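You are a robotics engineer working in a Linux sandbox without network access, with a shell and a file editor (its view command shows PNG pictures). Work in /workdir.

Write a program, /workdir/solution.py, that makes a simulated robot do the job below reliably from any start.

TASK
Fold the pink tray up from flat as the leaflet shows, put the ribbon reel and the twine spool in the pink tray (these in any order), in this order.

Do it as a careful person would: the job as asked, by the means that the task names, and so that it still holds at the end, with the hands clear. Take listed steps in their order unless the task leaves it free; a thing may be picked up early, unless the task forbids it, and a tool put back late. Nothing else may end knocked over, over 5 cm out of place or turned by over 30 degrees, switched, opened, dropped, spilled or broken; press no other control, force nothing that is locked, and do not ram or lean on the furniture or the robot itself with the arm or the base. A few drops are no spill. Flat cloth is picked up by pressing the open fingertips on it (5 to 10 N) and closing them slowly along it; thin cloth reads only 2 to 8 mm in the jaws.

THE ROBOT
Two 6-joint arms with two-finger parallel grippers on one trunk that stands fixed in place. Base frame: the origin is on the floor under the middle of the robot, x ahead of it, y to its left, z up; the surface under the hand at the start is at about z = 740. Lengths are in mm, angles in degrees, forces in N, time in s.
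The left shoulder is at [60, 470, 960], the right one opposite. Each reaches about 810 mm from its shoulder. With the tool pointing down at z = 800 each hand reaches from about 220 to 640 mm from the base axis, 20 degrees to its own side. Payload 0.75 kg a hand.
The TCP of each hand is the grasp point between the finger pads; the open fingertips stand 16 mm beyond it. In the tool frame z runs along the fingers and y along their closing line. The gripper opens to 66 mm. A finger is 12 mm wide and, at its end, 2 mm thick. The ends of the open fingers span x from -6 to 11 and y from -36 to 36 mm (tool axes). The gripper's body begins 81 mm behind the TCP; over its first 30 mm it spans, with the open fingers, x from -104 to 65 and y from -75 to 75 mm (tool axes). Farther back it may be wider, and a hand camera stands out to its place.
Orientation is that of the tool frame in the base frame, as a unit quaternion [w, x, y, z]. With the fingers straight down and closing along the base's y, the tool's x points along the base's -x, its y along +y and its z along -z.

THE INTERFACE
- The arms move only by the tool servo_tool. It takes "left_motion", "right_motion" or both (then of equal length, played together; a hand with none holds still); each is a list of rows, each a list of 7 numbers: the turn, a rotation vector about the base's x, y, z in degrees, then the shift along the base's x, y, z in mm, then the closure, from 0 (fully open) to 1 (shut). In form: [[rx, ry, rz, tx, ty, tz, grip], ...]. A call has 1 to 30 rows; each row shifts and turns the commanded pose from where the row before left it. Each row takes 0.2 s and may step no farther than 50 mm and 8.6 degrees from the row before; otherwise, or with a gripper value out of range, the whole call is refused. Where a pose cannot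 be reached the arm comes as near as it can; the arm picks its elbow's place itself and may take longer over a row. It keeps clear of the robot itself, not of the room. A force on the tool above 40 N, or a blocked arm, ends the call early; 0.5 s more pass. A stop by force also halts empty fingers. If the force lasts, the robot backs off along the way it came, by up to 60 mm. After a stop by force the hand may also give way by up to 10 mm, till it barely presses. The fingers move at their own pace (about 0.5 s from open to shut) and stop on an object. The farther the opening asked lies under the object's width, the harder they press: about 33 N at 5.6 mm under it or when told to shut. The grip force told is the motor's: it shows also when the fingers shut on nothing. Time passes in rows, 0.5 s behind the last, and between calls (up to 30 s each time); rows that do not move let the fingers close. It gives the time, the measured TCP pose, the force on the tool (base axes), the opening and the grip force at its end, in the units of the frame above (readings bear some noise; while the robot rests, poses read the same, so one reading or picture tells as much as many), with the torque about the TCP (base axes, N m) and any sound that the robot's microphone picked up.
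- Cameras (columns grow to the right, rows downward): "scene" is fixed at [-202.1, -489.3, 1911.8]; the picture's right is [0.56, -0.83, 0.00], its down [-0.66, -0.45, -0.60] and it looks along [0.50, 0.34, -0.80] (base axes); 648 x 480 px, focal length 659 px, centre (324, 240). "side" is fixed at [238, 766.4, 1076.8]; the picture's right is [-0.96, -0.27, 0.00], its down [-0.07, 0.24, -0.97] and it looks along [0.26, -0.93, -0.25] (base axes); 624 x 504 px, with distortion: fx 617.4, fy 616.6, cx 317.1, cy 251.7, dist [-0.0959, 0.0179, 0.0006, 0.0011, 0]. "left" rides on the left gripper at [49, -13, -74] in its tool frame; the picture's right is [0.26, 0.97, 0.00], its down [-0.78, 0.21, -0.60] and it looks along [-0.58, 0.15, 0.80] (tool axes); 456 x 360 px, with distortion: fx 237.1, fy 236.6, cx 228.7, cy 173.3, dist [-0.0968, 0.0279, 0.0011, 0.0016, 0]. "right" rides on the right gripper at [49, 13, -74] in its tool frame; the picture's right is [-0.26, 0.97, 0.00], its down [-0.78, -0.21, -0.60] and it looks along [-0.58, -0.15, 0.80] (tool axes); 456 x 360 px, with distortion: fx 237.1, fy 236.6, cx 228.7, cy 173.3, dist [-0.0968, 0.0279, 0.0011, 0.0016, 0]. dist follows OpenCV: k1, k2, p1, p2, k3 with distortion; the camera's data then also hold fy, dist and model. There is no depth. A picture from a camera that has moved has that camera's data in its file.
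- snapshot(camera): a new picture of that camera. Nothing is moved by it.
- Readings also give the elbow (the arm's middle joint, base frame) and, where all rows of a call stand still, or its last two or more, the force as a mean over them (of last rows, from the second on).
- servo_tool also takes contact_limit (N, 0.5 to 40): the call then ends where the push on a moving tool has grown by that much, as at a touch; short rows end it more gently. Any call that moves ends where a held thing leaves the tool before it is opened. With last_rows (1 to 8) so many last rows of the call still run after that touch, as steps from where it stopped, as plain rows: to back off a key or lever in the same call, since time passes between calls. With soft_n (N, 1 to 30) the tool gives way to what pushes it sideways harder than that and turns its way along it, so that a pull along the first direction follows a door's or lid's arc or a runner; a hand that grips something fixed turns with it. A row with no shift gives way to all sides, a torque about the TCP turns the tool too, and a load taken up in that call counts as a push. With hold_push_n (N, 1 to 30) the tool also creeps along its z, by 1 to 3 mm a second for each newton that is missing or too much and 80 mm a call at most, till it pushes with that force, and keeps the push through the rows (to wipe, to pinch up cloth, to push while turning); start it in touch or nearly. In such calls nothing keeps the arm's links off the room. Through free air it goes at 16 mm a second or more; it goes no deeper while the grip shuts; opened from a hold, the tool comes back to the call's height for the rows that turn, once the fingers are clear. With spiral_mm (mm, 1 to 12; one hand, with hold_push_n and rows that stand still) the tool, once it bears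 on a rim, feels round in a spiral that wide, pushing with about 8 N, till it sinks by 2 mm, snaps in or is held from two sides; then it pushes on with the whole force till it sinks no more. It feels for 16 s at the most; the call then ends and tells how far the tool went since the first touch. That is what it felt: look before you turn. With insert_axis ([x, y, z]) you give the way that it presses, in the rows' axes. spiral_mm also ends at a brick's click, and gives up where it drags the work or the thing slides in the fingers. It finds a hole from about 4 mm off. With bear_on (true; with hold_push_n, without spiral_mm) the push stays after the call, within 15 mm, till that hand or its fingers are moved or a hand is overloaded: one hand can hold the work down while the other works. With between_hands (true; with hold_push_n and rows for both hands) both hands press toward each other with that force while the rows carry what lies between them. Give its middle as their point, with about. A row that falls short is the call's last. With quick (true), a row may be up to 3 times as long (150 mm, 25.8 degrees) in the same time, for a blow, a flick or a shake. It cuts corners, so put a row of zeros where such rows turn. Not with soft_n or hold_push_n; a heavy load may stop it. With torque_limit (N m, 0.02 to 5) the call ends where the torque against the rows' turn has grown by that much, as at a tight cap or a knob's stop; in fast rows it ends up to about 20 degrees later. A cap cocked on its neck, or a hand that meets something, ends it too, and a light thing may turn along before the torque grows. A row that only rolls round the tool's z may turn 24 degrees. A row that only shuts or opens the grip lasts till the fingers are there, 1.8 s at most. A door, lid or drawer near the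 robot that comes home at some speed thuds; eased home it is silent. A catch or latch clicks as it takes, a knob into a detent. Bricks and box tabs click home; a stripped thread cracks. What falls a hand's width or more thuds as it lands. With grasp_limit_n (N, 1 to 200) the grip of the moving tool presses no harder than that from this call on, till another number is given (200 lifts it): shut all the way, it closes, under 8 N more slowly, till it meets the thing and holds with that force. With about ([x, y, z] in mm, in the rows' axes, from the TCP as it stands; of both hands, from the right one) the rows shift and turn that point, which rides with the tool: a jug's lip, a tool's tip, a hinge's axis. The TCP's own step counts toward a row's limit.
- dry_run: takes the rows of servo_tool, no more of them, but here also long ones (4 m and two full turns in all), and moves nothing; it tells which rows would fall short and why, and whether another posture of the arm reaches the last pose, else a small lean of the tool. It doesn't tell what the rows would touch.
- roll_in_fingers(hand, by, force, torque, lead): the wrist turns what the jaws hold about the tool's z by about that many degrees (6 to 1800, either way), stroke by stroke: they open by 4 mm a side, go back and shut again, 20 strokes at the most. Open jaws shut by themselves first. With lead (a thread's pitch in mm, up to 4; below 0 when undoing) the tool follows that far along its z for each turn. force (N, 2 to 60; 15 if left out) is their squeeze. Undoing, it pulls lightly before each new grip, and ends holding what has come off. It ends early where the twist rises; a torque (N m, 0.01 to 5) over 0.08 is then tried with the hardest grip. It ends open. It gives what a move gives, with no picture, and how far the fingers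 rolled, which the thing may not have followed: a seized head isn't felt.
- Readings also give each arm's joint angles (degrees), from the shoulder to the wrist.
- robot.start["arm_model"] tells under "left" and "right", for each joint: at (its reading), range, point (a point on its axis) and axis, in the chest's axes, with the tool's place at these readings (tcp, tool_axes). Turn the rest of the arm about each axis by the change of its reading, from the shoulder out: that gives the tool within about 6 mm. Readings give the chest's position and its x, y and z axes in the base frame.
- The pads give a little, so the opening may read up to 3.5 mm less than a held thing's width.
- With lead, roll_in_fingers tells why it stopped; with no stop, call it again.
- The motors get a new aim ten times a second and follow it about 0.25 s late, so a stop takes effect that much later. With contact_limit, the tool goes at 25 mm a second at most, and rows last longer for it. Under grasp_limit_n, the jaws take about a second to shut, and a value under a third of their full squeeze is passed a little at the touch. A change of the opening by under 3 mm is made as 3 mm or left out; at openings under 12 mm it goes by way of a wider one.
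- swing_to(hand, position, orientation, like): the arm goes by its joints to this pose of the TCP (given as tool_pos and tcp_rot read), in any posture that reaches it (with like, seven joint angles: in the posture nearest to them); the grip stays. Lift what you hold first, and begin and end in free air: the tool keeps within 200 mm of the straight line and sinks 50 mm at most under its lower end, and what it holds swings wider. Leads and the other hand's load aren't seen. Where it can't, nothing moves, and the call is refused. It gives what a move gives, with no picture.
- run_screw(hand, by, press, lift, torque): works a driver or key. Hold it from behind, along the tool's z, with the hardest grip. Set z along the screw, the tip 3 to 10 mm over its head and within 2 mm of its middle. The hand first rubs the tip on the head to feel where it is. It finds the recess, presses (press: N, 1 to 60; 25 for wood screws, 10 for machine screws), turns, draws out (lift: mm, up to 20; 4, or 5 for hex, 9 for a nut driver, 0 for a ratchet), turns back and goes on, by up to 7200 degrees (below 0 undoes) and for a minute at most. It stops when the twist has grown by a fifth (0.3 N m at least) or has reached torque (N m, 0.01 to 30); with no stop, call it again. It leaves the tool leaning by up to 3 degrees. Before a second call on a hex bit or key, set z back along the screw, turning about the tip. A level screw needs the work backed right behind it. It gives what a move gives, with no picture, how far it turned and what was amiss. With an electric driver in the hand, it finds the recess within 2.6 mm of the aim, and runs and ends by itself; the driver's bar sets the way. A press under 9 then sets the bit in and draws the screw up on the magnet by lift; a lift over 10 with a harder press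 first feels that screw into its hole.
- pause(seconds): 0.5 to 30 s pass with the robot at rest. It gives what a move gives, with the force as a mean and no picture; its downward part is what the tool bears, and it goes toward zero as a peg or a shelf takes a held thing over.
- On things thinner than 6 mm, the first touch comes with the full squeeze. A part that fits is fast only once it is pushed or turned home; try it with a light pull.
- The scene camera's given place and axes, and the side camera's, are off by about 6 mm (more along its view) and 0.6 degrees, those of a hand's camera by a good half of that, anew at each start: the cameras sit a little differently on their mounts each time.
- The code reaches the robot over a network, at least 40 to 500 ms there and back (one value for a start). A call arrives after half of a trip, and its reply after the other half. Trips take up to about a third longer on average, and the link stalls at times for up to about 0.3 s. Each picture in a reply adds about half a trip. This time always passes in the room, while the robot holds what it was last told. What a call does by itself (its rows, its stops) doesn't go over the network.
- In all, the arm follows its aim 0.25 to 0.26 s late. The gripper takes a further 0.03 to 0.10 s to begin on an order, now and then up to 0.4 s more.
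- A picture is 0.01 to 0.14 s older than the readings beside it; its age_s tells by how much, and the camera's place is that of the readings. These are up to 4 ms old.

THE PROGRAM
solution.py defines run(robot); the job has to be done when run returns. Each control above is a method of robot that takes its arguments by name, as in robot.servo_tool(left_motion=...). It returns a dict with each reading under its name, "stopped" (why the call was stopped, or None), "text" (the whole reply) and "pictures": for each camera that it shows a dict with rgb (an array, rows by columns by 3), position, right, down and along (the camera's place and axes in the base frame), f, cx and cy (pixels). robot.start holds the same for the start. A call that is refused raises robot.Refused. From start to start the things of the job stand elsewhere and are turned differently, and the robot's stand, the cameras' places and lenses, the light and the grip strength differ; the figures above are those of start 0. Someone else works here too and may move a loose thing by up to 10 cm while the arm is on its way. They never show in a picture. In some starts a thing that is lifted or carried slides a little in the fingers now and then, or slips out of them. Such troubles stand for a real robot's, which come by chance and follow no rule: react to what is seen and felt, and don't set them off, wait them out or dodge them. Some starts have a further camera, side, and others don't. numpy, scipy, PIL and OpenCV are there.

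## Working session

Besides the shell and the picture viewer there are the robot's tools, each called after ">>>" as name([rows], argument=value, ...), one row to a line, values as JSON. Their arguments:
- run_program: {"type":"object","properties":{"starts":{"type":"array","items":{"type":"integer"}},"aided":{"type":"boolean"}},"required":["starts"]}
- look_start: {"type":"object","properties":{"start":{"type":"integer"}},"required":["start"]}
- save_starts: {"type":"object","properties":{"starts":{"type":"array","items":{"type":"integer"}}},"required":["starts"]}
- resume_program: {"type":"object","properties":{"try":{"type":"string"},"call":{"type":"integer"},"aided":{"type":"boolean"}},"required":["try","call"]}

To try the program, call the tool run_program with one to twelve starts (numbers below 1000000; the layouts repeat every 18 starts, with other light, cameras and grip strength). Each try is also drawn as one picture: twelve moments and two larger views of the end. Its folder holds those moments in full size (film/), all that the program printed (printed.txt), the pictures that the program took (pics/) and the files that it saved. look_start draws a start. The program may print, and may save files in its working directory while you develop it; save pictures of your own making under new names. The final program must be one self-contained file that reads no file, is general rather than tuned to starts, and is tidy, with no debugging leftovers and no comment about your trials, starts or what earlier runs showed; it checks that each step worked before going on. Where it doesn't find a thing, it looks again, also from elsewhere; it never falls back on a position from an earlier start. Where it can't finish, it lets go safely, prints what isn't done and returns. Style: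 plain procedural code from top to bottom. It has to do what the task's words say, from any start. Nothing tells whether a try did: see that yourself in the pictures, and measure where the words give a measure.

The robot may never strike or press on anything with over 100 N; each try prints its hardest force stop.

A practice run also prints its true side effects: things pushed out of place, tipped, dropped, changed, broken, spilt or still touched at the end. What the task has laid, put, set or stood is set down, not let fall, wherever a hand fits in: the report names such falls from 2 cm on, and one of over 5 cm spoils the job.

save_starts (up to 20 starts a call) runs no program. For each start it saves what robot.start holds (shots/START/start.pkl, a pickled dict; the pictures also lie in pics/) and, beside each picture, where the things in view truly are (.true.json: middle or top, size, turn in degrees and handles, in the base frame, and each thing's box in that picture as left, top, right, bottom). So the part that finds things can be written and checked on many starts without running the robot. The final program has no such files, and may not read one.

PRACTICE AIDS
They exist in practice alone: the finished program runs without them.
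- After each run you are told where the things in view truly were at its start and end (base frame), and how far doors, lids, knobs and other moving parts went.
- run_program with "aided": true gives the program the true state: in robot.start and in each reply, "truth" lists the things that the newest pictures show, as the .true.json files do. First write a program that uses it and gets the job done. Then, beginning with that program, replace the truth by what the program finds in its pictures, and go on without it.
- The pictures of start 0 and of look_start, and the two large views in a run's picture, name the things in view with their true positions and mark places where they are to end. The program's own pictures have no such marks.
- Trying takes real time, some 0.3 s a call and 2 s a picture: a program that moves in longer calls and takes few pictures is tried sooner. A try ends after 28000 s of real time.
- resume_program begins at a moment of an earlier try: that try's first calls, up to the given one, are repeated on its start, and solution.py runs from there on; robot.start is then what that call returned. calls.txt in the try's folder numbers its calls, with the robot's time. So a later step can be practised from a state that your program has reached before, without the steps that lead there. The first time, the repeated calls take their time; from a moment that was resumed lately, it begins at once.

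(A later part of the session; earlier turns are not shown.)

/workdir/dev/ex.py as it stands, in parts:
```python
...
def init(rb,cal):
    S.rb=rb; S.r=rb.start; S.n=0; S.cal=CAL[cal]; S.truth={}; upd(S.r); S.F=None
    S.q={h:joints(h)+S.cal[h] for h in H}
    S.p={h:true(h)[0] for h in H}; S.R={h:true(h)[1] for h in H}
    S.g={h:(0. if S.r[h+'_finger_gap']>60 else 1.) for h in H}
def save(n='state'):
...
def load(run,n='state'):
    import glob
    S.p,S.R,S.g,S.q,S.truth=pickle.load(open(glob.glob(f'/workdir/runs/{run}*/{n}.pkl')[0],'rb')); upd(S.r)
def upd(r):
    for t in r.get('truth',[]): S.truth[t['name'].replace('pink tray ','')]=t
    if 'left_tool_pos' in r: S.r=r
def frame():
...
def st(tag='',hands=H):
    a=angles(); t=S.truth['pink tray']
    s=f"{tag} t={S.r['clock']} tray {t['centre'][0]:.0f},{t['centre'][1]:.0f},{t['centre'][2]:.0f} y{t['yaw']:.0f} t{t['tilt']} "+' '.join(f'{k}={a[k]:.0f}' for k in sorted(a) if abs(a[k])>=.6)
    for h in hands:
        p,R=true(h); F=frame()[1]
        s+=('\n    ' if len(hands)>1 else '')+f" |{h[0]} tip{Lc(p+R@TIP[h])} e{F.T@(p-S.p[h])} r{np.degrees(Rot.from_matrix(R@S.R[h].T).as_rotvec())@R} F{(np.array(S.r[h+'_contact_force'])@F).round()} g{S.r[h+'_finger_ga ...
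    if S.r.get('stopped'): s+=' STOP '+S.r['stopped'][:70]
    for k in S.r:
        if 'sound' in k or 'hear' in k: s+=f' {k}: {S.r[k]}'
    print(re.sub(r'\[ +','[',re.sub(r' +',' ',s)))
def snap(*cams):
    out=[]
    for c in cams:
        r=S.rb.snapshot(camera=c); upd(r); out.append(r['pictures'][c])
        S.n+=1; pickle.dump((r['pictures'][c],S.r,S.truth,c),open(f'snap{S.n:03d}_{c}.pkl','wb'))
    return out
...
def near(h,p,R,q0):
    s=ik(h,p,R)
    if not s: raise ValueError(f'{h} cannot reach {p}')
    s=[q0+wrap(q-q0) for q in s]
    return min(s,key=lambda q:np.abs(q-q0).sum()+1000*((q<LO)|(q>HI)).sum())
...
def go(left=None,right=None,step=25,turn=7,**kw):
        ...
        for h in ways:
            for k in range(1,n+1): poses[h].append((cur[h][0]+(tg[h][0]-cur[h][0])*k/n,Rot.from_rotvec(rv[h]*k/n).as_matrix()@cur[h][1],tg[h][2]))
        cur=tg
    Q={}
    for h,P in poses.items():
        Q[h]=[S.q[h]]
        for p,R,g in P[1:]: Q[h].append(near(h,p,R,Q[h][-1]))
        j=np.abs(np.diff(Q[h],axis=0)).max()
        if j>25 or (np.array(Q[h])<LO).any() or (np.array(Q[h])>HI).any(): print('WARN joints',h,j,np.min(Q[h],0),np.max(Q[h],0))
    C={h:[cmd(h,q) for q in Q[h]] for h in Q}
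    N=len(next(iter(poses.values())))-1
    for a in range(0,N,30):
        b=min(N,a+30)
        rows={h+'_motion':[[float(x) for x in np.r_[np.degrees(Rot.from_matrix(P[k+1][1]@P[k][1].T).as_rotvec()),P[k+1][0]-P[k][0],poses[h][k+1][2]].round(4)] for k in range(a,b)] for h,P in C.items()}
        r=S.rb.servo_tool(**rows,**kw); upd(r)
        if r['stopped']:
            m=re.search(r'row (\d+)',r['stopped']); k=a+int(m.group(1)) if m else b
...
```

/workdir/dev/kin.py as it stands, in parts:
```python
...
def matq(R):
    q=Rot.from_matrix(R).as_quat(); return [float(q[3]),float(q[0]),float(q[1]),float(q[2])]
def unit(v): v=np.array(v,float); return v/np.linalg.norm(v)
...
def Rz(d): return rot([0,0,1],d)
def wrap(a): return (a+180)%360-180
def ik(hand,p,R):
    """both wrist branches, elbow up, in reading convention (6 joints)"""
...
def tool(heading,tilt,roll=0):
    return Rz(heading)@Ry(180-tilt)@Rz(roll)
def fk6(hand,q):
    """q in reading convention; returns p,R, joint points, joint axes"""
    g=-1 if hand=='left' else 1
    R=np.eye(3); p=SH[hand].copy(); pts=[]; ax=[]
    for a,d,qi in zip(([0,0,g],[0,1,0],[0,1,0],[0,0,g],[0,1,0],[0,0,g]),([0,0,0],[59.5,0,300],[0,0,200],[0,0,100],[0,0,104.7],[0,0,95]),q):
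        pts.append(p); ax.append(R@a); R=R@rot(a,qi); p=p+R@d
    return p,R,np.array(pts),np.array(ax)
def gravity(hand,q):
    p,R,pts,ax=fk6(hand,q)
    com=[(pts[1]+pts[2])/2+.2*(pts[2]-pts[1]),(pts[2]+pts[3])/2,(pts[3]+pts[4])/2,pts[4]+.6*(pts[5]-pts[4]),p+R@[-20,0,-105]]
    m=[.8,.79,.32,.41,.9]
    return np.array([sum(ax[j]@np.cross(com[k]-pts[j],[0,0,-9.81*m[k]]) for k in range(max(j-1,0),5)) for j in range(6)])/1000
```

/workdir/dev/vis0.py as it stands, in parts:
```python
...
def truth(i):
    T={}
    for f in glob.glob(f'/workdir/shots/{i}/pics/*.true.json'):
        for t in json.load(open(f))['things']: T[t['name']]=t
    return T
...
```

View /workdir/tmp/a.png

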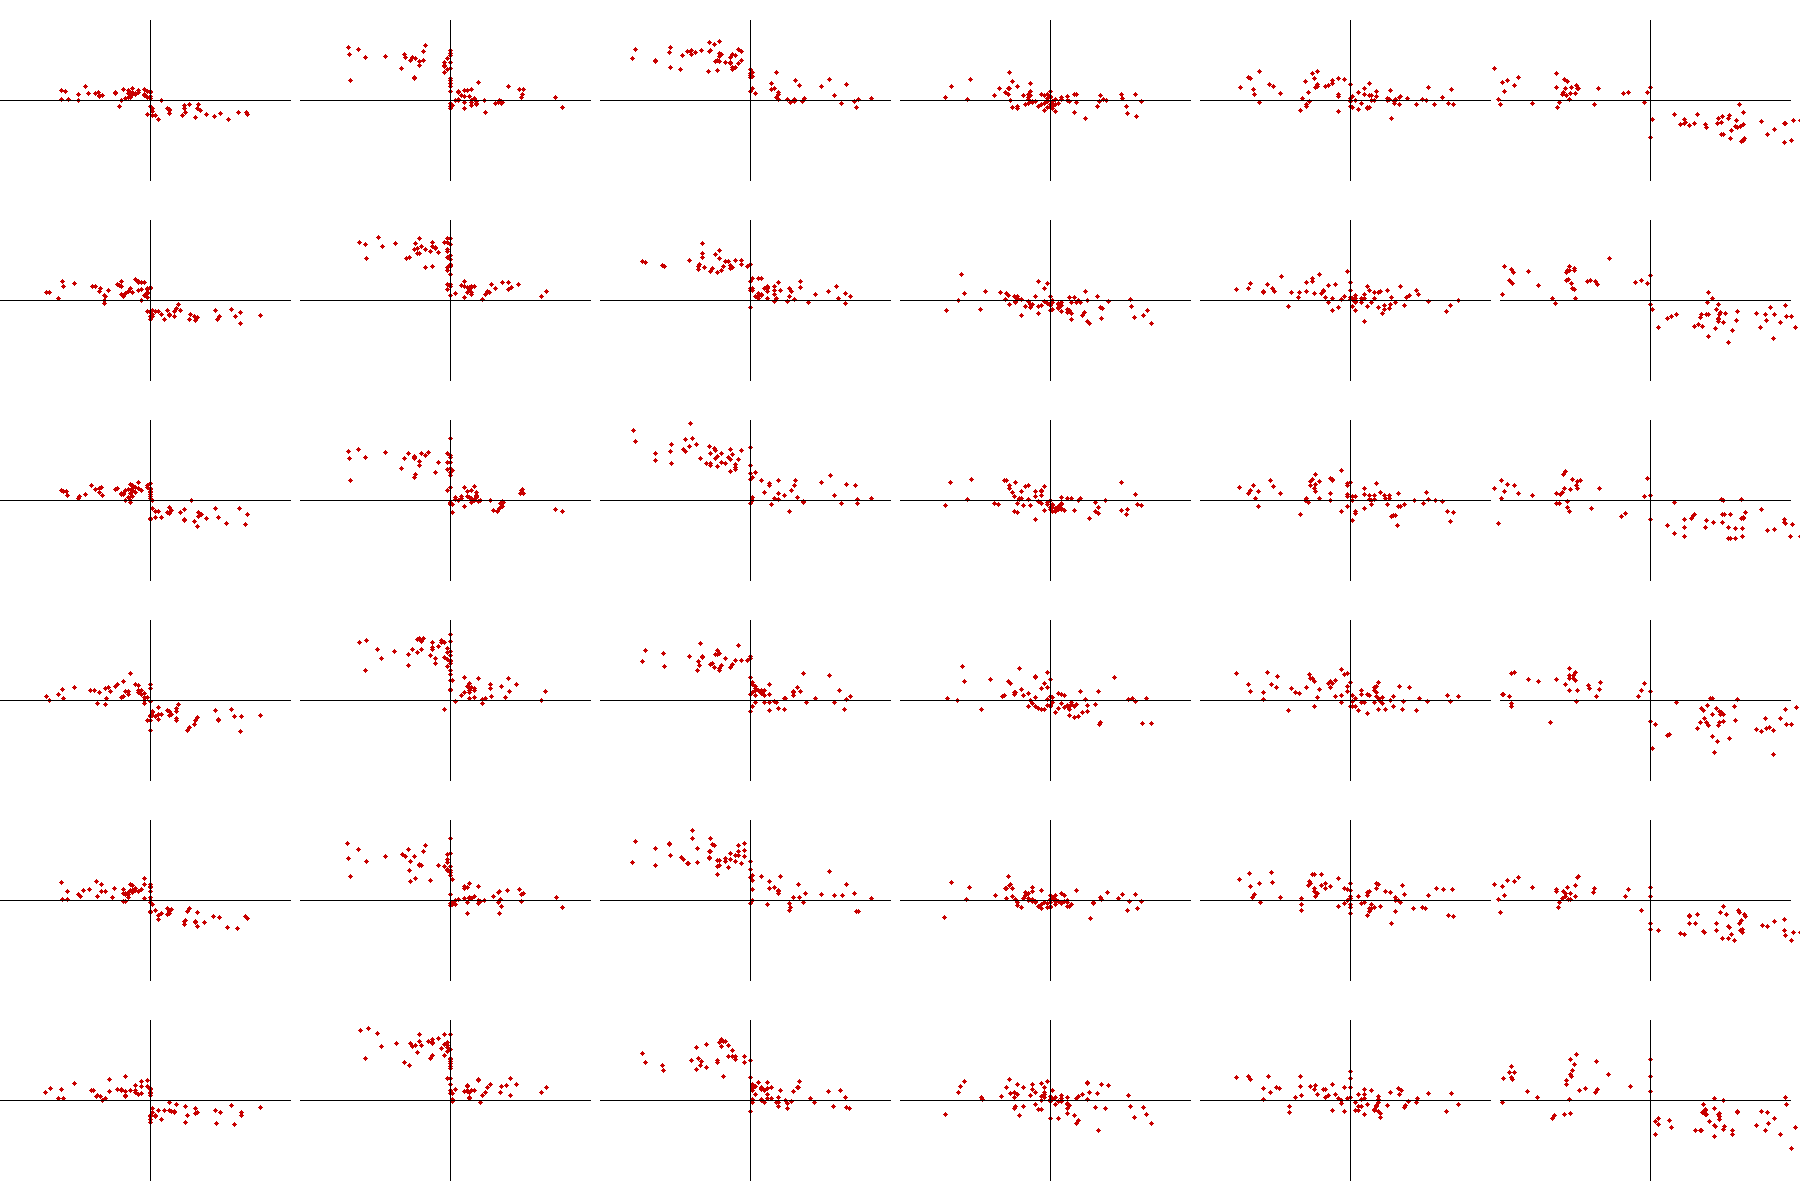

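```bash
cd /workdir; cat > tmp/fr2.py <<'EOF'
import sys; sys.path.insert(0,'dev')
from kin import *
import pickle
from scipy.optimize import least_squares
np.set_printoptions(precision=2,suppress=True,linewidth=200)
D=[]
for st in (9,12,3):
  log=pickle.load(open(f'runs/010_start{st}/log.pkl','rb'))
  for h in ('left','right'):
    Q=np.array([np.delete(r[h+'_joint angles'],2) for P,r in log])
    for i in range(1,len(log)):
        a,b=log[i-1][0][h],log[i][0][h]; rv=Rot.from_matrix(b[1]@a[1].T).as_rotvec(); C=[];q=Q[i-1]
        for s in np.linspace(0,1,6):
            q=min([q+wrap(x-q) for x in ik(h,a[0]+(b[0]-a[0])*s,Rot.from_rotvec(rv*s).as_matrix()@a[1])],key=lambda x:abs(x-q).sum()); C.append(q)
        p,R,pts,ax=fk6(h,Q[i]); J=np.r_[np.cross(ax,p-pts).T*np.pi/180,ax.T]
        D.append((Q[i-1],np.array(C),np.array([gravity(h,c) for c in C]),Q[i],J,np.r_[np.array(log[i][1][h+'_tool_pos'])-p,0,0,0],np.linalg.norm(b[0]-a[0])))
Q0,C,G,Q1,J,E,L=[np.array(x) for x in zip(*D)]
def res(x):
    q=Q0.copy()
    for k in range(6):
        c=C[:,k]+x[:6]*G[:,k]+x[6:12]; f=x[12:18]+x[18:24]*abs(G[:,k]); q=np.clip(q,c-f,c+f)
    return np.einsum('nij,nj->ni',J,Q1-q)+E
x0=np.r_[0,.08,.12,.8,.8,0,np.zeros(6),.3,.57,.45,.1,.1,.43,np.zeros(6)]
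print(res(x0*0).std(0),res(x0).std(0))
pr=np.r_[9,.1,.1,.1,.1,9, 90,90,90,90,90,90, np.ones(6)*.1, 90,90,90,90,90,90]
s=least_squares(lambda x:np.r_[(res(x)*[1,1,1,2,2,2]).ravel(),(x-x0)*pr*10],x0); print(s.x.reshape(4,6)*1000,res(s.x).std(0),res(s.x).mean(0))
pr[18:]=1;pr[6:12]=1
s=least_squares(lambda x:np.r_[(res(x)*[1,1,1,2,2,2]).ravel(),(x-x0)*pr*10],x0); print(s.x.reshape(4,6)*1000,res(s.x).std(0),res(s.x).mean(0))
r=res(s.x); print(r[L<20].std(0),r[L>=20].std(0)); print(r[:30])
EOF
python3 tmp/fr2.py
```

```text
[2.35 4.23 2.73 0.92 0.37 0.48] [0.82 0.85 0.86 0.15 0.17 0.18]
[[  0.    85.38 129.46 721.41 354.38  -0.11]
 [ -1.43  -0.06   0.01  -0.65   0.11  -0.09]
 [283.9  549.57 423.49  95.77  79.71 437.  ]
 [  0.     0.91  -0.     0.01   0.    -0.  ]] [0.79 0.82 0.84 0.15 0.16 0.18] [ 0.24  0.08  0.05 -0.04  0.01 -0.07]
[[   0.    119.47  130.27  504.05  131.48   -0.1 ]
 [ -67.72 -237.62   -6.95  -17.15   76.89  -92.52]
 [ 287.81  -69.5   293.52   92.95   98.89  420.95]
 [  -0.     79.53   28.42   43.    -21.85   -1.15]] [0.76 0.74 0.75 0.14 0.16 0.17] [ 0.    0.09  0.01 -0.03  0.02 -0.07]
[0.74 0.69 0.75 0.14 0.16 0.17] [0.8  0.82 0.76 0.14 0.16 0.18]
[[ 1.06 -0.66 -0.44  0.01  0.02  0.22]
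 [ 0.03 -0.77  0.23 -0.06  0.12  0.08]
 [ 0.01 -0.24 -0.65 -0.19  0.02  0.19]
 [-0.07  0.54 -0.43 -0.    0.08  0.04]
 [ 0.43 -0.58  0.33 -0.09 -0.08 -0.07]
 [ 0.68 -1.21  0.15 -0.15 -0.11 -0.14]
 [ 1.03 -0.63  0.8   0.08 -0.23 -0.21]
 [ 0.31 -0.25  0.21 -0.06 -0.04  0.11]
 [ 0.96 -0.22 -0.33  0.04  0.19  0.18]
 [ 0.15  0.07 -0.07 -0.02  0.14 -0.07]
 [-0.03 -1.2  -0.15 -0.03  0.3  -0.24]
 [ 0.06 -0.85 -0.69 -0.09  0.42  0.04]
 [-0.36 -0.89 -0.92  0.13  0.18 -0.23]
 [ 1.85 -0.59  0.21 -0.21 -0.08  0.18]
 [ 1.5  -0.1   0.42 -0.1  -0.03  0.08]
 [ 1.56 -0.74  1.15 -0.1  -0.09  0.14]
 [-0.06  0.35  0.15  0.11  0.37 -0.24]
 [-0.4  -0.04 -0.11  0.21  0.11 -0.13]
 [-0.37  0.    0.98  0.17  0.16 -0.15]
 [ 0.39 -0.24  0.2   0.02  0.2  -0.08]
 [ 0.49 -0.27  0.9  -0.07  0.27  0.24]
 [ 0.5   0.01  0.   -0.01  0.14  0.06]
 [-0.02 -0.71  0.53 -0.06  0.03 -0.13]
 [ 0.19  0.32  0.24 -0.14  0.05 -0.25]
 [-0.11 -0.35  0.16 -0.27 -0.08 -0.24]
 [ 0.37  0.3   0.41  0.01  0.02  0.15]
 [ 0.78  0.71  0.79  0.24 -0.02 -0.03]
 [ 0.57  1.03  0.69  0.06  0.41  0.32]
 [-0.14  0.42  0.65  0.17  0.07 -0.31]
 [-1.48 -1.31  1.38  0.11  0.05 -0.37]]
```

```bash
cd /workdir; cat > dev/e2.py <<'EOF'
import numpy as np, pickle, json, cv2, os, re, glob
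from kin import *
np.set_printoptions(precision=1,suppress=True,linewidth=200)
H=('left','right')
class S: pass
CAL={9:{'left':np.array([2.01,-0.86,1.39,-2.83,-3.27,-1.21]),'right':np.array([-2.39,-0.96,0.46,6.35,1.11,-2.37])}}
SAG=np.array([0,.085,.13,.72,.35,0]); FRIC=np.array([.28,.55,.42,.1,.08,.44]); KP=np.array([43,265,227,10.4,37,10.4])
LO=np.array([-175,-104,2,-175,-105,-175]); HI=np.array([175,70,178,175,126,175])
class A: pass
def joints(h): return np.delete(S.r[h+'_joint angles'],2)
def true(h): return fk6(h,joints(h)+S.a[h].cal)[:2]
def init(rb,cal):
    S.rb=rb; S.r=rb.start; S.n=0; S.truth={}; upd(S.r); S.a={h:A() for h in H}; S.F=None
    for h,a in S.a.items():
        a.cal=CAL[cal][h]; a.q=joints(h)+a.cal; a.p,a.R=true(h); a.g=0.; a.f=np.zeros(3); a.s=np.zeros(6); a.give=np.zeros(6); a.tip=np.array([4,0,18.5]); a.cmd=None
def save(n='state'): pickle.dump((S.a,S.truth,S.F),open(n+'.pkl','wb')); print('SAVED',n,'t',S.r['clock'])
def load(run,n='state'): S.a,S.truth,S.F=pickle.load(open(glob.glob(f'/workdir/runs/{run}*/{n}.pkl')[0],'rb')); upd(S.r)
def upd(r):
    for t in r.get('truth',[]): S.truth[t['name'].replace('pink tray ','')]=t
    if 'left_tool_pos' in r: S.r=r
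def tframe():
    t=S.truth['pink tray']; a=t['yaw']; a=a if a>0 else a+180
    return np.array(t['centre'][:2]+[740.]),Rz(a-90),a-90
def frame(): return S.F or tframe()
def fix(): S.F=tframe()
def W(x,y,z): c,F,_=frame(); return c+F@np.array([x,y,z],float)
def V(x,y,z): return frame()[1]@np.array([x,y,z],float)
def Lc(p): c,F,_=frame(); return F.T@(np.array(p)-c)
def T(hd,tilt,roll=0): return tool(frame()[2]+hd,tilt,roll)
def frm(y,z):
    z=unit(z); y=unit(np.array(y)-z*(np.array(y)@z)); return frame()[1]@np.array([np.cross(y,z),y,z]).T
def angles():
    o={}
    for n,t in S.truth.items():
        if 'now' not in t: continue
        k=n.split(); flip=S.truth['pink tray']['yaw']<0
        sd={'right':'L','left':'R'} if not flip else {'right':'R','left':'L'}
        fb={'front':'f','back':'n'} if not flip else {'front':'n','back':'f'}
        if k[1]=='wall' and k[0] in fb: o[fb[k[0]]]=t['now']
        elif k[-1]=='ear': o['e'+sd[k[0]]+fb[k[1]]]=t['now']
        else: o[sd[k[0]]+{'outer':'o','wall':'t','inner':'i'}[k[1]]]=t['now']
    return o
def tipnow(h): p,R=true(h); return p+R@S.a[h].tip
def tipdes(h): a=S.a[h]; return a.p+a.R@a.tip
def force(h): return np.array(S.r[h+'_contact_force'])@frame()[1]
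def st(tag='',hands=H):
    a=angles(); t=S.truth['pink tray']
    s=f"{tag} t{S.r['clock']:.0f} @{t['centre'][0]:.0f},{t['centre'][1]:.0f},{t['centre'][2]:.0f} y{t['yaw']:.0f}"+(f" t{t['tilt']} " if t['tilt'] else ' ')+' '.join(f'{k}={a[k]:.0f}' for k in sorted(a) if abs(a[k])>=.6)
    for h in hands:
        s+=f" |{h[0]} {Lc(tipnow(h)).round()} e{frame()[1].T@(tipnow(h)-tipdes(h))} F{force(h).round()}"+(f" g{S.r[h+'_finger_gap']}" if .3<S.r[h+'_finger_gap']<65 else '')
    if S.r.get('stopped'): s+=' STOP '+S.r['stopped'][:70]
    for k in S.r:
        if 'sound' in k or 'hear' in k: s+=f' {k}: {S.r[k]}'
    print(re.sub(r'\.([ \]])',r'\1',re.sub(r'\[ +','[',re.sub(r' +',' ',s))))
def snap(*cams):
    out=[]
    for c in cams:
        r=S.rb.snapshot(camera=c); upd(r); out.append(r['pictures'][c])
        S.n+=1; pickle.dump((r['pictures'][c],S.r,S.truth,c),open(f'snap{S.n:03d}_{c}.pkl','wb'))
    return out
def near(h,p,R,q0):
    s=ik(h,p,R)
    if not s: raise ValueError(f'{h} cannot reach {p}')
    return min([q0+wrap(q-q0) for q in s],key=lambda q:np.abs(q-q0).sum()+1000*((q<LO)|(q>HI)).sum())
def swing(h,p,R,branch=None):
    a=S.a[h]; p=np.array(p)-R@a.tip
    q=min(ik(h,p,R),key=lambda q:abs(q[3])+.3*abs(q[5])+1000*((q<LO)|(q>HI)).sum()) if branch is None else ik(h,p,R)[branch]
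    a.s=np.sign(q-a.q); qc=q-a.cal-SAG*gravity(h,q)+FRIC*a.s; a.cmd=fk6(h,qc)[:2]
    upd(S.rb.swing_to(hand=h,position=[float(x) for x in a.cmd[0]],orientation=matq(a.cmd[1]),like=[float(x) for x in np.insert(qc,2,0)]))
    a.p,a.R,a.q,a.f,a.give=p,R,q,np.zeros(3),np.zeros(6)
    if abs(joints(h)+a.cal-q).max()>3: print('swing',h,q.round(),(joints(h)+a.cal).round())
def wp(p=None,R=None,g=None,f=None,d=None): return dict(p=p,R=R,g=g,f=f,d=d)
def go(left=None,right=None,step=25,turn=7,**kw):
    ways={h:([w] if isinstance(w,dict) else w) for h,w in (('left',left),('right',right)) if w is not None}
    cur={h:(tipdes(h),S.a[h].R,S.a[h].g,S.a[h].f) for h in ways}; rows={h:[] for h in ways}
    for i in range(max(len(w) for w in ways.values())):
        tg={}
        for h in ways:
            w=ways[h][i] if i<len(ways[h]) else wp(); t=[cur[h][k] if w[n] is None else w[n] for k,n in enumerate('pRgf')]
            if w['d'] is not None: t[0]=t[0]+w['d']
            tg[h]=t
        rv={h:Rot.from_matrix(tg[h][1]@cur[h][1].T).as_rotvec() for h in ways}
        n=max(1,int(np.ceil(max(max(np.linalg.norm(tg[h][0]-cur[h][0])/step,np.degrees(np.linalg.norm(rv[h]))/turn,np.linalg.norm(tg[h][3]-cur[h][3])/6) for h in ways)-1e-6)))
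        for h in ways:
            a=S.a[h]
            for k in range(1,n+1):
                t=cur[h][0]+(tg[h][0]-cur[h][0])*k/n; a.R=Rot.from_rotvec(rv[h]*k/n).as_matrix()@cur[h][1]; a.f=cur[h][3]+(tg[h][3]-cur[h][3])*k/n; a.g=tg[h][2]; a.p=t-a.R@a.tip
                q=near(h,a.p,a.R,a.q); _,_,pts,ax=fk6(h,q)
                if abs(q-a.q).max()>25 or (q<LO).any() or (q>HI).any(): print('WARN joints',h,q,a.q)
                give=np.degrees(np.cross(ax,t-pts)@a.f/1000/KP)
                a.s=np.clip(a.s+(q+give-a.q-a.give)/.05,-1,1); a.q=q; a.give=give
                c=fk6(h,q-a.cal+give-SAG*gravity(h,q)+FRIC*a.s)[:2]
                rows[h].append([float(x) for x in np.r_[np.degrees(Rot.from_matrix(c[1]@a.cmd[1].T).as_rotvec()),c[0]-a.cmd[0],a.g].round(4)]); a.cmd=c
        cur=tg
    N=len(next(iter(rows.values())))
    for i in range(0,N,30):
        upd(S.rb.servo_tool(**{h+'_motion':r[i:i+30] for h,r in rows.items()},**kw))
        if S.r['stopped']: st('!!'); return False
    return True
def low(R): return np.array([4,33*(1 if R[2,1]<0 else -1),18.5])
EOF
cat > solution.py <<'EOF'
import sys; sys.path.insert(0,'/workdir/dev')
from e2 import *
def run(robot):
    init(robot,9); fix()
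    swing('left',W(90,80,60),T(-70,15)); go(left=[wp(g=1.),wp(W(90,80,12))]); st('above',['left'])
    go(left=[wp(W(90,80,3)),wp(f=V(0,0,-18))],step=5); st('hold',['left'])
    h='right'; R=T(90,20,90); S.a[h].tip=low(R)
    swing(h,W(90,-176,50),R); go(right=wp(W(90,-174,10))); st('above',[h])
    go(right=wp(W(90,-173,0)),step=4); st('down',[h])
    go(right=wp(W(90,-168,0),f=V(0,6,0)),step=3); st('in',[h])
    def arc(a,r=63): return W(90,-105-r*np.cos(np.radians(a)),r*np.sin(np.radians(a)))
    def rad(a,n): return V(0,n*np.cos(np.radians(a)),-n*np.sin(np.radians(a)))
    for a in (10,20,30,45):
        go(right=wp(arc(a),f=rad(a,5)),step=4); st(f'arc{a}',[h])
    snap(h)
    go(right=wp(d=V(0,-10,-15),f=V(0,0,0))); st('slid',[h])
    go(right=wp(W(90,-172,12))); st('back',[h])
    for y in (-140,-105,-90,-75,-60):
        go(right=[wp(W(90,-150,25)),wp(W(90,y,25))],step=10); st(f'push{y}',[h])
        snap(h)
        go(right=[wp(W(90,-150,20)),wp(W(90,-172,10))]); st('back',[h])
    upd(robot.pause(seconds=20)); st('wait')
    save()
EOF
```

```text
(no output)
```

>>> run_program(starts=[9], aided=true)

```text
start 9: the program ran to its end; ended at 60 s after 30 calls; force stops 0; side effects: ct box back is still touched; picture: runs/011_start9/film.png
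truly, at the start (base frame, mm): pink tray middle [352.0, 71.0, 741.0], turned -97.0 degrees; ribbon reel middle [463.0, 372.0, 750.0], turned -128.0 degrees; pink tray inside top [356.0, 70.0, 743.0], turned -97.0 degrees; twine spool middle [458.0, -329.0, 755.0], turned 75.0 degrees; pink tray right inner wall middle [326.0, -129.0, 741.0], turned to 0.0 degrees (shut 90.0, open 0.0); pink tray right wall top middle [330.0, -97.0, 741.0], turned to 0.0 degrees (shut 90.0, open 0.0); pink tray right outer wall middle [334.0, -65.0, 741.0], turned to 0.0 degrees (shut 90.0, open 0.0); pink tray right back ear middle [428.0, -75.0, 741.0], turned to 0.0 degrees (shut 90.0, open 0.0); pink tray right front ear middle [241.0, -50.0, 741.0], turned to 0.0 degrees (shut 90.0, open 0.0); pink tray left outer wall middle [370.0, 207.0, 741.0], turned to 0.0 degrees (shut 90.0, open 0.0); pink tray left front ear middle [276.0, 217.0, 741.0], turned to 0.0 degrees (shut 90.0, open 0.0); pink tray front wall middle [257.0, 83.0, 741.0], turned to 0.0 degrees (shut 90.0, open 0.0); pink tray back wall middle [447.0, 59.0, 741.0], turned to 0.0 degrees (shut 90.0, open 0.0); pink tray left wall top middle [374.0, 239.0, 741.0], turned to 0.0 degrees (shut 90.0, open 0.0); pink tray left inner wall middle [378.0, 271.0, 741.0], turned to 0.0 degrees (shut 90.0, open 0.0); pink tray left back ear middle [463.0, 192.0, 741.0], turned to 0.0 degrees (shut 90.0, open 0.0)
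truly, at the end (base frame, mm): pink tray middle [355.0, 74.0, 742.0], turned -96.0 degrees; ribbon reel middle [463.0, 372.0, 750.0], turned -128.0 degrees; pink tray inside top [359.0, 74.0, 743.0], turned -96.0 degrees; twine spool middle [458.0, -329.0, 755.0], turned 75.0 degrees; pink tray right back ear middle [435.0, -69.0, 747.0], turned to 10.6 degrees (shut 90.0, open 0.0); pink tray left back ear middle [463.0, 198.0, 742.0], turned to 0.1 degrees (shut 90.0, open 0.0); pink tray back wall middle [450.0, 64.0, 741.0], turned to -0.0 degrees (shut 90.0, open 0.0); pink tray right outer wall middle [341.0, -62.0, 742.0], turned to 0.0 degrees (shut 90.0, open 0.0); pink tray right wall top middle [337.0, -94.0, 742.0], turned to -0.0 degrees (shut 90.0, open 0.0); pink tray left outer wall middle [370.0, 211.0, 742.0], turned to 0.0 degrees (shut 90.0, open 0.0); pink tray right inner wall middle [334.0, -126.0, 742.0], turned to -0.0 degrees (shut 90.0, open 0.0); pink tray left wall top middle [373.0, 243.0, 742.0], turned to -0.0 degrees (shut 90.0, open 0.0); pink tray left inner wall middle [377.0, 275.0, 742.0], turned to -0.0 degrees (shut 90.0, open 0.0); pink tray right front ear middle [247.0, -49.0, 742.0], turned to -0.0 degrees (shut 90.0, open 0.0); pink tray left front ear middle [276.0, 218.0, 742.0], turned to 0.0 degrees (shut 90.0, open 0.0); pink tray front wall middle [260.0, 85.0, 742.0], turned to -0.0 degrees (shut 90.0, open 0.0)
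truly, parts that move: pink tray right inner wall turns from 90 (shut) to 0 (open) degrees: 0 at the start, 0 to 0 on the way, -0 at the end; pink tray right wall top turns from 90 (shut) to 0 (open) degrees: 0 at the start, 0 to 0 on the way, -0 at the end; pink tray right outer wall turns from 90 (shut) to 0 (open) degrees: 0 at the start, 0 to 0 on the way, 0 at the end; pink tray right back ear turns from 90 (shut) to 0 (open) degrees: 0 at the start, 0 to 36.6 on the way, 10.6 at the end; pink tray right front ear turns from 90 (shut) to 0 (open) degrees: 0 at the start, 0 to 0 on the way, -0 at the end; pink tray left outer wall turns from 90 (shut) to 0 (open) degrees: 0 at the start, 0 to 0 on the way, 0 at the end; pink tray left front ear turns from 90 (shut) to 0 (open) degrees: 0 at the start, 0 to 0 on the way, 0 at the end; pink tray front wall turns from 90 (shut) to 0 (open) degrees: 0 at the start, 0 to 0 on the way, -0 at the end
above t4 @352,71,741 y-97 |l [90 81 13] e[0.5 1.4 1.1] F[0 -1 3]
hold t6 @352,71,742 y-97 |l [90 82 4] e[0.1 2 1.2] F[1 -3 20]
above t8 @352,71,742 y-97 |r [89 -177 9] e[-1.3 -2.5 -0.7] F[-4 -4 3]
down t10 @352,71,742 y-97 |r [91 -173 2] e[0.9 0 1.9] F[-6 -9 6]
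in t11 @352,74,742 y-98 |r [90 -165 2] e[0.3 2.9 2.2] F[-5 -21 7]
arc10 t12 @352,75,742 y-98 eRf=3 |r [89 -164 6] e[-0.9 2.7 -5.1] F[1 -7 -5]
arc20 t13 @352,75,742 y-98 eRf=12 |r [89 -164 15] e[-0.8 0.4 -7 ] F[2 -9 -4]
arc30 t15 @352,75,742 y-98 eRf=24 |r [89 -160 27] e[-1.1 -0.3 -5 ] F[-0 -9 -2]
arc45 t16 @352,75,742 y-98 eRf=36 |r [89 -152 39] e[-0.8 -2.7 -5.6] F[-3 -14 4]
slid t18 @352,75,742 y-98 eRf=20 |r [89 -159 30] e[-0.5 0.7 0.3] F[2 4 1]
back t18 @352,75,742 y-98 eRf=14 |r [90 -170 12] e[0.3 1.9 0.4] F[0 1 2]
push-140 t20 @355,74,742 y-96 eRf=18 |r [101 -159 20] e[10.8 -19.5 -4.8] F[-9 -22 6]
back t21 @355,74,742 y-96 eRf=12 |r [89 -171 7] e[-1.1 1 -2.8] F[5 8 -4]
push-105 t24 @355,74,742 y-96 eRf=12 |r [90 -104 26] e[0.3 1.1 1.4] F[-6 -9 2]
back t25 @355,74,742 y-96 eRf=11 |r [90 -172 6] e[0 -0 -3.7] F[7 8 -4]
push-90 t28 @355,74,742 y-96 eRf=11 |r [90 -89 26] e[0.5 0.8 1 ] F[-6 -9 2]
back t30 @355,74,742 y-96 eRf=11 |r [90 -173 7] e[0.3 -0.6 -2.8] F[6 8 -5]
push-75 t33 @355,74,742 y-96 eRf=11 |r [92 -75 26] e[1.5 0.1 0.9] F[-6 -11 2]
back t35 @355,74,742 y-96 eRf=11 |r [90 -173 6] e[-0.4 -0.9 -3.7] F[6 7 -4]
push-60 t38 @355,74,742 y-96 eRf=11 |r [92 -61 26] e[1.8 -1.5 1.1] F[-8 -15 4]
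back t40 @355,74,742 y-96 eRf=11 |r [91 -172 6] e[1.1 -0.2 -3.7] F[6 7 -4]
wait t60 @355,74,742 y-96 eRf=11 |l [91 88 4] e[1.2 7.5 1.2] F[-0 -0 24] |r [91 -173 9] e[0.9 -1.4 -1.1] F[3 3 -2]
SAVED state t 60.4
```

```bash
cd /workdir; cat > solution.py <<'EOF'
import sys; sys.path.insert(0,'/workdir/dev')
from e2 import *
def run(robot):
    init(robot,9); fix()
    swing('left',W(90,80,60),T(-70,15)); go(left=[wp(g=1.),wp(W(90,80,12))])
    go(left=[wp(W(90,80,3)),wp(f=V(0,0,-18))],step=5); st('hold',['left'])
    h='right'; R=T(90,20,90); S.a[h].tip=low(R)
    swing(h,W(90,-176,50),R); go(right=wp(W(90,-174,10)))
    go(right=wp(W(90,-173,1.5)),step=4); st('down',[h])
    go(right=wp(W(90,-168,1.5),f=V(0,3,0)),step=3); st('in',[h])
    def arc(a,r=63): return W(90,-105-r*np.cos(np.radians(a)),r*np.sin(np.radians(a)))
    def rad(a,n): return V(0,n*np.cos(np.radians(a)),-n*np.sin(np.radians(a)))
    for a in (10,20,30,45):
        go(right=wp(arc(a),f=rad(a,3)),step=4); st(f'arc{a}',[h])
    for a in (60,75,90,105,120,135,150):
        fix()
        go(right=wp(arc(a,48),f=V(0,0,0)),step=6); st(f'push{a}',[h])
        if a>=90:
            go(right=[wp(arc(min(a,90),48)),wp(arc(50,50))],step=10); st('back',[h])
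    snap(h)
    upd(robot.pause(seconds=20)); st('wait')
    save()
EOF
```

```text
(no output)
```

>>> run_program(starts=[9], aided=true)

```text
start 9: the program ran to its end; ended at 64 s after 25 calls; force stops 0; side effects: ct box back is still touched; ct box right back ear is still touched; picture: runs/012_start9/film.png
truly, at the start (base frame, mm): pink tray middle [352.0, 71.0, 741.0], turned -97.0 degrees; ribbon reel middle [463.0, 372.0, 750.0], turned -128.0 degrees; pink tray inside top [356.0, 70.0, 743.0], turned -97.0 degrees; twine spool middle [458.0, -329.0, 755.0], turned 75.0 degrees; pink tray right inner wall middle [326.0, -129.0, 741.0], turned to 0.0 degrees (shut 90.0, open 0.0); pink tray right wall top middle [330.0, -97.0, 741.0], turned to 0.0 degrees (shut 90.0, open 0.0); pink tray right outer wall middle [334.0, -65.0, 741.0], turned to 0.0 degrees (shut 90.0, open 0.0); pink tray right back ear middle [428.0, -75.0, 741.0], turned to 0.0 degrees (shut 90.0, open 0.0); pink tray right front ear middle [241.0, -50.0, 741.0], turned to 0.0 degrees (shut 90.0, open 0.0); pink tray left outer wall middle [370.0, 207.0, 741.0], turned to 0.0 degrees (shut 90.0, open 0.0); pink tray left front ear middle [276.0, 217.0, 741.0], turned to 0.0 degrees (shut 90.0, open 0.0); pink tray front wall middle [257.0, 83.0, 741.0], turned to 0.0 degrees (shut 90.0, open 0.0); pink tray back wall middle [447.0, 59.0, 741.0], turned to 0.0 degrees (shut 90.0, open 0.0); pink tray left wall top middle [374.0, 239.0, 741.0], turned to 0.0 degrees (shut 90.0, open 0.0); pink tray left inner wall middle [378.0, 271.0, 741.0], turned to 0.0 degrees (shut 90.0, open 0.0); pink tray left back ear middle [463.0, 192.0, 741.0], turned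 to 0.0 degrees (shut 90.0, open 0.0)
truly, at the end (base frame, mm): pink tray middle [360.0, 71.0, 742.0], turned -93.0 degrees; ribbon reel middle [463.0, 372.0, 750.0], turned -128.0 degrees; pink tray inside top [364.0, 71.0, 743.0], turned -93.0 degrees; twine spool middle [458.0, -329.0, 755.0], turned 75.0 degrees; pink tray right back ear middle [447.0, -56.0, 766.0], turned to 56.0 degrees (shut 90.0, open 0.0); pink tray left back ear middle [462.0, 200.0, 742.0], turned to 0.1 degrees (shut 90.0, open 0.0); pink tray back wall middle [456.0, 66.0, 741.0], turned to 0.0 degrees (shut 90.0, open 0.0); pink tray left outer wall middle [368.0, 208.0, 742.0], turned to 0.0 degrees (shut 90.0, open 0.0); pink tray left wall top middle [370.0, 241.0, 742.0], turned to -0.0 degrees (shut 90.0, open 0.0); pink tray right outer wall middle [352.0, -66.0, 742.0], turned to 0.0 degrees (shut 90.0, open 0.0); pink tray right wall top middle [350.0, -99.0, 742.0], turned to -0.0 degrees (shut 90.0, open 0.0); pink tray left inner wall middle [371.0, 272.0, 742.0], turned to -0.0 degrees (shut 90.0, open 0.0); pink tray right inner wall middle [349.0, -130.0, 742.0], turned to -0.0 degrees (shut 90.0, open 0.0); pink tray left front ear middle [274.0, 211.0, 742.0], turned to -0.0 degrees (shut 90.0, open 0.0); pink tray front wall middle [264.0, 76.0, 742.0], turned to -0.0 degrees (shut 90.0, open 0.0); pink tray right front ear middle [258.0, -58.0, 742.0], turned to -0.0 degrees (shut 90.0, open 0.0)
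truly, parts that move: pink tray right inner wall turns from 90 (shut) to 0 (open) degrees: 0 at the start, 0 to 0 on the way, -0 at the end; pink tray right wall top turns from 90 (shut) to 0 (open) degrees: 0 at the start, 0 to 0 on the way, -0 at the end; pink tray right outer wall turns from 90 (shut) to 0 (open) degrees: 0 at the start, 0 to 0 on the way, 0 at the end; pink tray right back ear turns from 90 (shut) to 0 (open) degrees: 0 at the start, 0 to 142.6 on the way, 56 at the end; pink tray right front ear turns from 90 (shut) to 0 (open) degrees: 0 at the start, 0 to 0 on the way, -0 at the end; pink tray left outer wall turns from 90 (shut) to 0 (open) degrees: 0 at the start, 0 to 0 on the way, 0 at the end; pink tray left front ear turns from 90 (shut) to 0 (open) degrees: 0 at the start, 0 to 0 on the way, -0 at the end; pink tray front wall turns from 90 (shut) to 0 (open) degrees: 0 at the start, 0 to 0 on the way, -0 at the end
hold t6 @352,71,742 y-97 |l [90 82 3] e[0.1 2.1 0.4] F[3 -4 19]
down t10 @352,71,742 y-97 |r [91 -172 2] e[1.4 0.6 0.8] F[-5 -6 3]
in t11 @352,72,742 y-97 |r [90 -167 3] e[0.4 1 1.4] F[-7 -17 7]
arc10 t12 @352,72,742 y-98 eRf=3 |r [90 -167 6] e[-0.5 0.1 -4.8] F[1 -5 -5]
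arc20 t13 @352,72,742 y-98 eRf=12 |r [89 -166 15] e[-0.6 -2.1 -6.7] F[0 -7 -5]
arc30 t15 @352,72,742 y-98 eRf=22 |r [89 -162 26] e[-0.5 -2.8 -5.8] F[2 -6 -3]
arc45 t16 @352,72,742 y-97 eRf=37 |r [90 -155 39] e[0.4 -5.1 -5.4] F[-2 -10 1]
push60 t18 @357,71,742 y-95 eRf=51 |r [102 -141 51] e[11.9 -11.8 8.9] F[-10 -21 16]
push75 t19 @357,71,742 y-95 eRf=87 |r [93 -108 65] e[2.5 9.7 19.1] F[-5 -8 13]
push90 t20 @357,71,742 y-95 eRf=98 |r [93 -96 65] e[2.8 9.3 16.8] F[-5 -6 11]
back t22 @357,71,742 y-95 eRf=60 |r [92 -135 57] e[2.2 2.1 18.7] F[-3 -3 13]
push105 t25 @357,71,742 y-95 eRf=109 |r [94 -84 63] e[3.6 8.8 16.3] F[-3 -5 9]
back t26 @357,71,742 y-95 eRf=61 |r [94 -135 57] e[3.5 2.4 18.9] F[-2 -3 15]
push120 t29 @358,71,742 y-94 eRf=120 |r [95 -72 58] e[4.9 8.7 16.2] F[-2 -5 6]
back t31 @358,71,742 y-94 eRf=60 |r [95 -135 57] e[5 2.5 18.9] F[-2 -2 14]
push135 t34 @359,71,742 y-94 eRf=134 |r [94 -61 49] e[4 10.3 15.1] F[-4 -4 7]
back t37 @359,71,742 y-94 eRf=60 |r [93 -136 57] e[2.9 1.3 18.5] F[-2 -4 17]
push150 t40 @360,71,742 y-93 eRf=143 |r [95 -54 42] e[5.2 9.3 17.9] F[-6 -11 9]
back t43 @360,71,742 y-93 eRf=61 |r [94 -135 57] e[4 2.4 18.3] F[-1 -3 15]
wait t64 @360,71,742 y-93 eRf=56 |l [90 84 3] e[2.6 9.5 0.4] F[0 -0 23] |r [94 -139 53] e[4.3 -2.1 15.1] F[-4 -7 12]
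SAVED state t 63.8
```

```bash
cd /workdir; cat > solution.py <<'EOF'
import sys; sys.path.insert(0,'/workdir/dev')
from e2 import *
def run(robot):
    init(robot,9); fix()
    swing('left',W(90,80,60),T(-70,15)); go(left=[wp(g=1.),wp(W(90,80,12))])
    go(left=[wp(W(90,80,3)),wp(f=V(0,0,-18))],step=5)
    h='right'; R=T(90,20,90); S.a[h].tip=low(R)
    swing(h,W(90,-176,50),R); go(right=wp(W(90,-174,10)))
    go(right=wp(W(90,-173,1.5)),step=4)
    go(right=wp(W(90,-168,1.5),f=V(0,3,0)),step=3); st('in',[h])
    def arc(a,r=63): return W(90,-105-r*np.cos(np.radians(a)),r*np.sin(np.radians(a)))
    def rad(a,n): return V(0,n*np.cos(np.radians(a)),-n*np.sin(np.radians(a)))
    go(right=[wp(arc(a),f=rad(a,3)) for a in range(10,71,10)],step=4); st(f'arc',[h])
    go(right=[wp(arc(70,75),f=V(0,0,0)),wp(arc(35,80)),wp(arc(10,80))]); st('free',[h])
    for a in (90,105,120,135,150,165):
        fix()
        go(right=[wp(arc(b,48)) for b in range(15,a+1,15)],step=10); st(f'push{a}',[h])
        go(right=[wp(arc(b,48)) for b in range(a-15,14,-15)],step=15); st('back',[h])
    snap(h)
    upd(robot.pause(seconds=20)); st('wait')
    save()
EOF
```

```text
(no output)
```

>>> run_program(starts=[9], aided=true)

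```text
start 9: the program ran to its end; ended at 76 s after 23 calls; force stops 0; side effects: ct box back is still touched; picture: runs/013_start9/film.png
truly, at the start (base frame, mm): pink tray middle [352.0, 71.0, 741.0], turned -97.0 degrees; ribbon reel middle [463.0, 372.0, 750.0], turned -128.0 degrees; pink tray inside top [356.0, 70.0, 743.0], turned -97.0 degrees; twine spool middle [458.0, -329.0, 755.0], turned 75.0 degrees; pink tray right inner wall middle [326.0, -129.0, 741.0], turned to 0.0 degrees (shut 90.0, open 0.0); pink tray right wall top middle [330.0, -97.0, 741.0], turned to 0.0 degrees (shut 90.0, open 0.0); pink tray right outer wall middle [334.0, -65.0, 741.0], turned to 0.0 degrees (shut 90.0, open 0.0); pink tray right back ear middle [428.0, -75.0, 741.0], turned to 0.0 degrees (shut 90.0, open 0.0); pink tray right front ear middle [241.0, -50.0, 741.0], turned to 0.0 degrees (shut 90.0, open 0.0); pink tray left outer wall middle [370.0, 207.0, 741.0], turned to 0.0 degrees (shut 90.0, open 0.0); pink tray left front ear middle [276.0, 217.0, 741.0], turned to 0.0 degrees (shut 90.0, open 0.0); pink tray front wall middle [257.0, 83.0, 741.0], turned to 0.0 degrees (shut 90.0, open 0.0); pink tray back wall middle [447.0, 59.0, 741.0], turned to 0.0 degrees (shut 90.0, open 0.0); pink tray left wall top middle [374.0, 239.0, 741.0], turned to 0.0 degrees (shut 90.0, open 0.0); pink tray left inner wall middle [378.0, 271.0, 741.0], turned to 0.0 degrees (shut 90.0, open 0.0); pink tray left back ear middle [463.0, 192.0, 741.0], turned to 0.0 degrees (shut 90.0, open 0.0)
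truly, at the end (base frame, mm): pink tray middle [352.0, 72.0, 742.0], turned -97.0 degrees; ribbon reel middle [463.0, 372.0, 750.0], turned -128.0 degrees; pink tray inside top [356.0, 72.0, 743.0], turned -97.0 degrees; twine spool middle [458.0, -329.0, 755.0], turned 75.0 degrees; pink tray right back ear middle [432.0, -45.0, 771.0], turned to 86.5 degrees (shut 90.0, open 0.0); pink tray left back ear middle [463.0, 194.0, 742.0], turned to 0.1 degrees (shut 90.0, open 0.0); pink tray back wall middle [447.0, 60.0, 741.0], turned to -0.0 degrees (shut 90.0, open 0.0); pink tray right outer wall middle [335.0, -64.0, 742.0], turned to -0.0 degrees (shut 90.0, open 0.0); pink tray left outer wall middle [370.0, 209.0, 742.0], turned to 0.0 degrees (shut 90.0, open 0.0); pink tray right wall top middle [331.0, -96.0, 742.0], turned to -0.0 degrees (shut 90.0, open 0.0); pink tray right inner wall middle [327.0, -128.0, 742.0], turned to -0.0 degrees (shut 90.0, open 0.0); pink tray left wall top middle [374.0, 241.0, 742.0], turned to -0.0 degrees (shut 90.0, open 0.0); pink tray left inner wall middle [378.0, 273.0, 742.0], turned to -0.0 degrees (shut 90.0, open 0.0); pink tray right front ear middle [242.0, -49.0, 742.0], turned to -0.0 degrees (shut 90.0, open 0.0); pink tray left front ear middle [276.0, 218.0, 742.0], turned to -0.0 degrees (shut 90.0, open 0.0); pink tray front wall middle [257.0, 85.0, 742.0], turned to -0.0 degrees (shut 90.0, open 0.0)
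truly, parts that move: pink tray right inner wall turns from 90 (shut) to 0 (open) degrees: 0 at the start, 0 to 0 on the way, -0 at the end; pink tray right wall top turns from 90 (shut) to 0 (open) degrees: 0 at the start, 0 to 0 on the way, -0 at the end; pink tray right outer wall turns from 90 (shut) to 0 (open) degrees: 0 at the start, 0 to 0 on the way, -0 at the end; pink tray right back ear turns from 90 (shut) to 0 (open) degrees: 0 at the start, 0 to 165.4 on the way, 86.5 at the end; pink tray right front ear turns from 90 (shut) to 0 (open) degrees: 0 at the start, 0 to 0 on the way, -0 at the end; pink tray left outer wall turns from 90 (shut) to 0 (open) degrees: 0 at the start, 0 to 0 on the way, 0 at the end; pink tray left front ear turns from 90 (shut) to 0 (open) degrees: 0 at the start, 0 to 0 on the way, -0 at the end; pink tray front wall turns from 90 (shut) to 0 (open) degrees: 0 at the start, 0 to 0 on the way, -0 at the end
in t11 @352,72,742 y-97 |r [90 -167 3] e[0.2 1.2 1.5] F[-7 -17 7]
arc t16 @352,72,742 y-97 eRf=70 |r [91 -125 61] e[0.7 1.1 1.9] F[-5 -11 5]
free t17 @352,72,742 y-97 eRf=32 |r [89 -183 15] e[-1 0.4 0.9] F[1 2 3]
push90 t21 @352,72,742 y-97 eRf=91 |r [92 -106 49] e[2.4 -1.1 0.8] F[-4 -7 2]
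back t23 @352,72,742 y-97 eRf=44 |r [89 -151 12] e[-1 0.2 -0.8] F[-2 1 3]
push105 t26 @352,72,742 y-97 eRf=106 |r [92 -95 47] e[2.5 -2 0.2] F[-5 -10 2]
back t28 @352,72,742 y-97 eRf=52 |r [90 -151 13] e[-0.2 0.4 0.1] F[1 1 3]
push120 t32 @352,72,742 y-97 eRf=122 |r [94 -83 42] e[4 -1.7 0.3] F[-6 -11 1]
back t34 @352,72,742 y-97 eRf=61 |r [90 -151 13] e[-0 0.7 0.6] F[1 1 3]
push135 t38 @352,72,742 y-97 eRf=137 |r [93 -73 34] e[3 -1.6 0.5] F[-6 -12 2]
back t40 @352,72,742 y-97 eRf=69 |r [91 -151 13] e[1.2 0.4 0.6] F[0 1 3]
push150 t45 @352,72,742 y-97 eRf=151 |r [95 -65 26] e[4.9 -1.6 2.2] F[-8 -16 4]
back t47 @352,72,742 y-97 eRf=78 |r [91 -150 13] e[1.1 1 0.1] F[0 3 3]
push165 t52 @352,72,742 y-97 eRf=165 |r [97 -62 15] e[7.3 -3.4 2.6] F[-8 -18 5]
back t55 @352,72,742 y-97 eRf=86 |r [91 -150 11] e[0.7 1.2 -0.9] F[1 1 2]
wait t76 @352,72,742 y-97 eRf=86 |l [90 82 4] e[0 3.5 1 ] F[-0 -1 20] |r [91 -153 7] e[0.7 -2 -5 ] F[-1 -1 1]
SAVED state t 76.0
```

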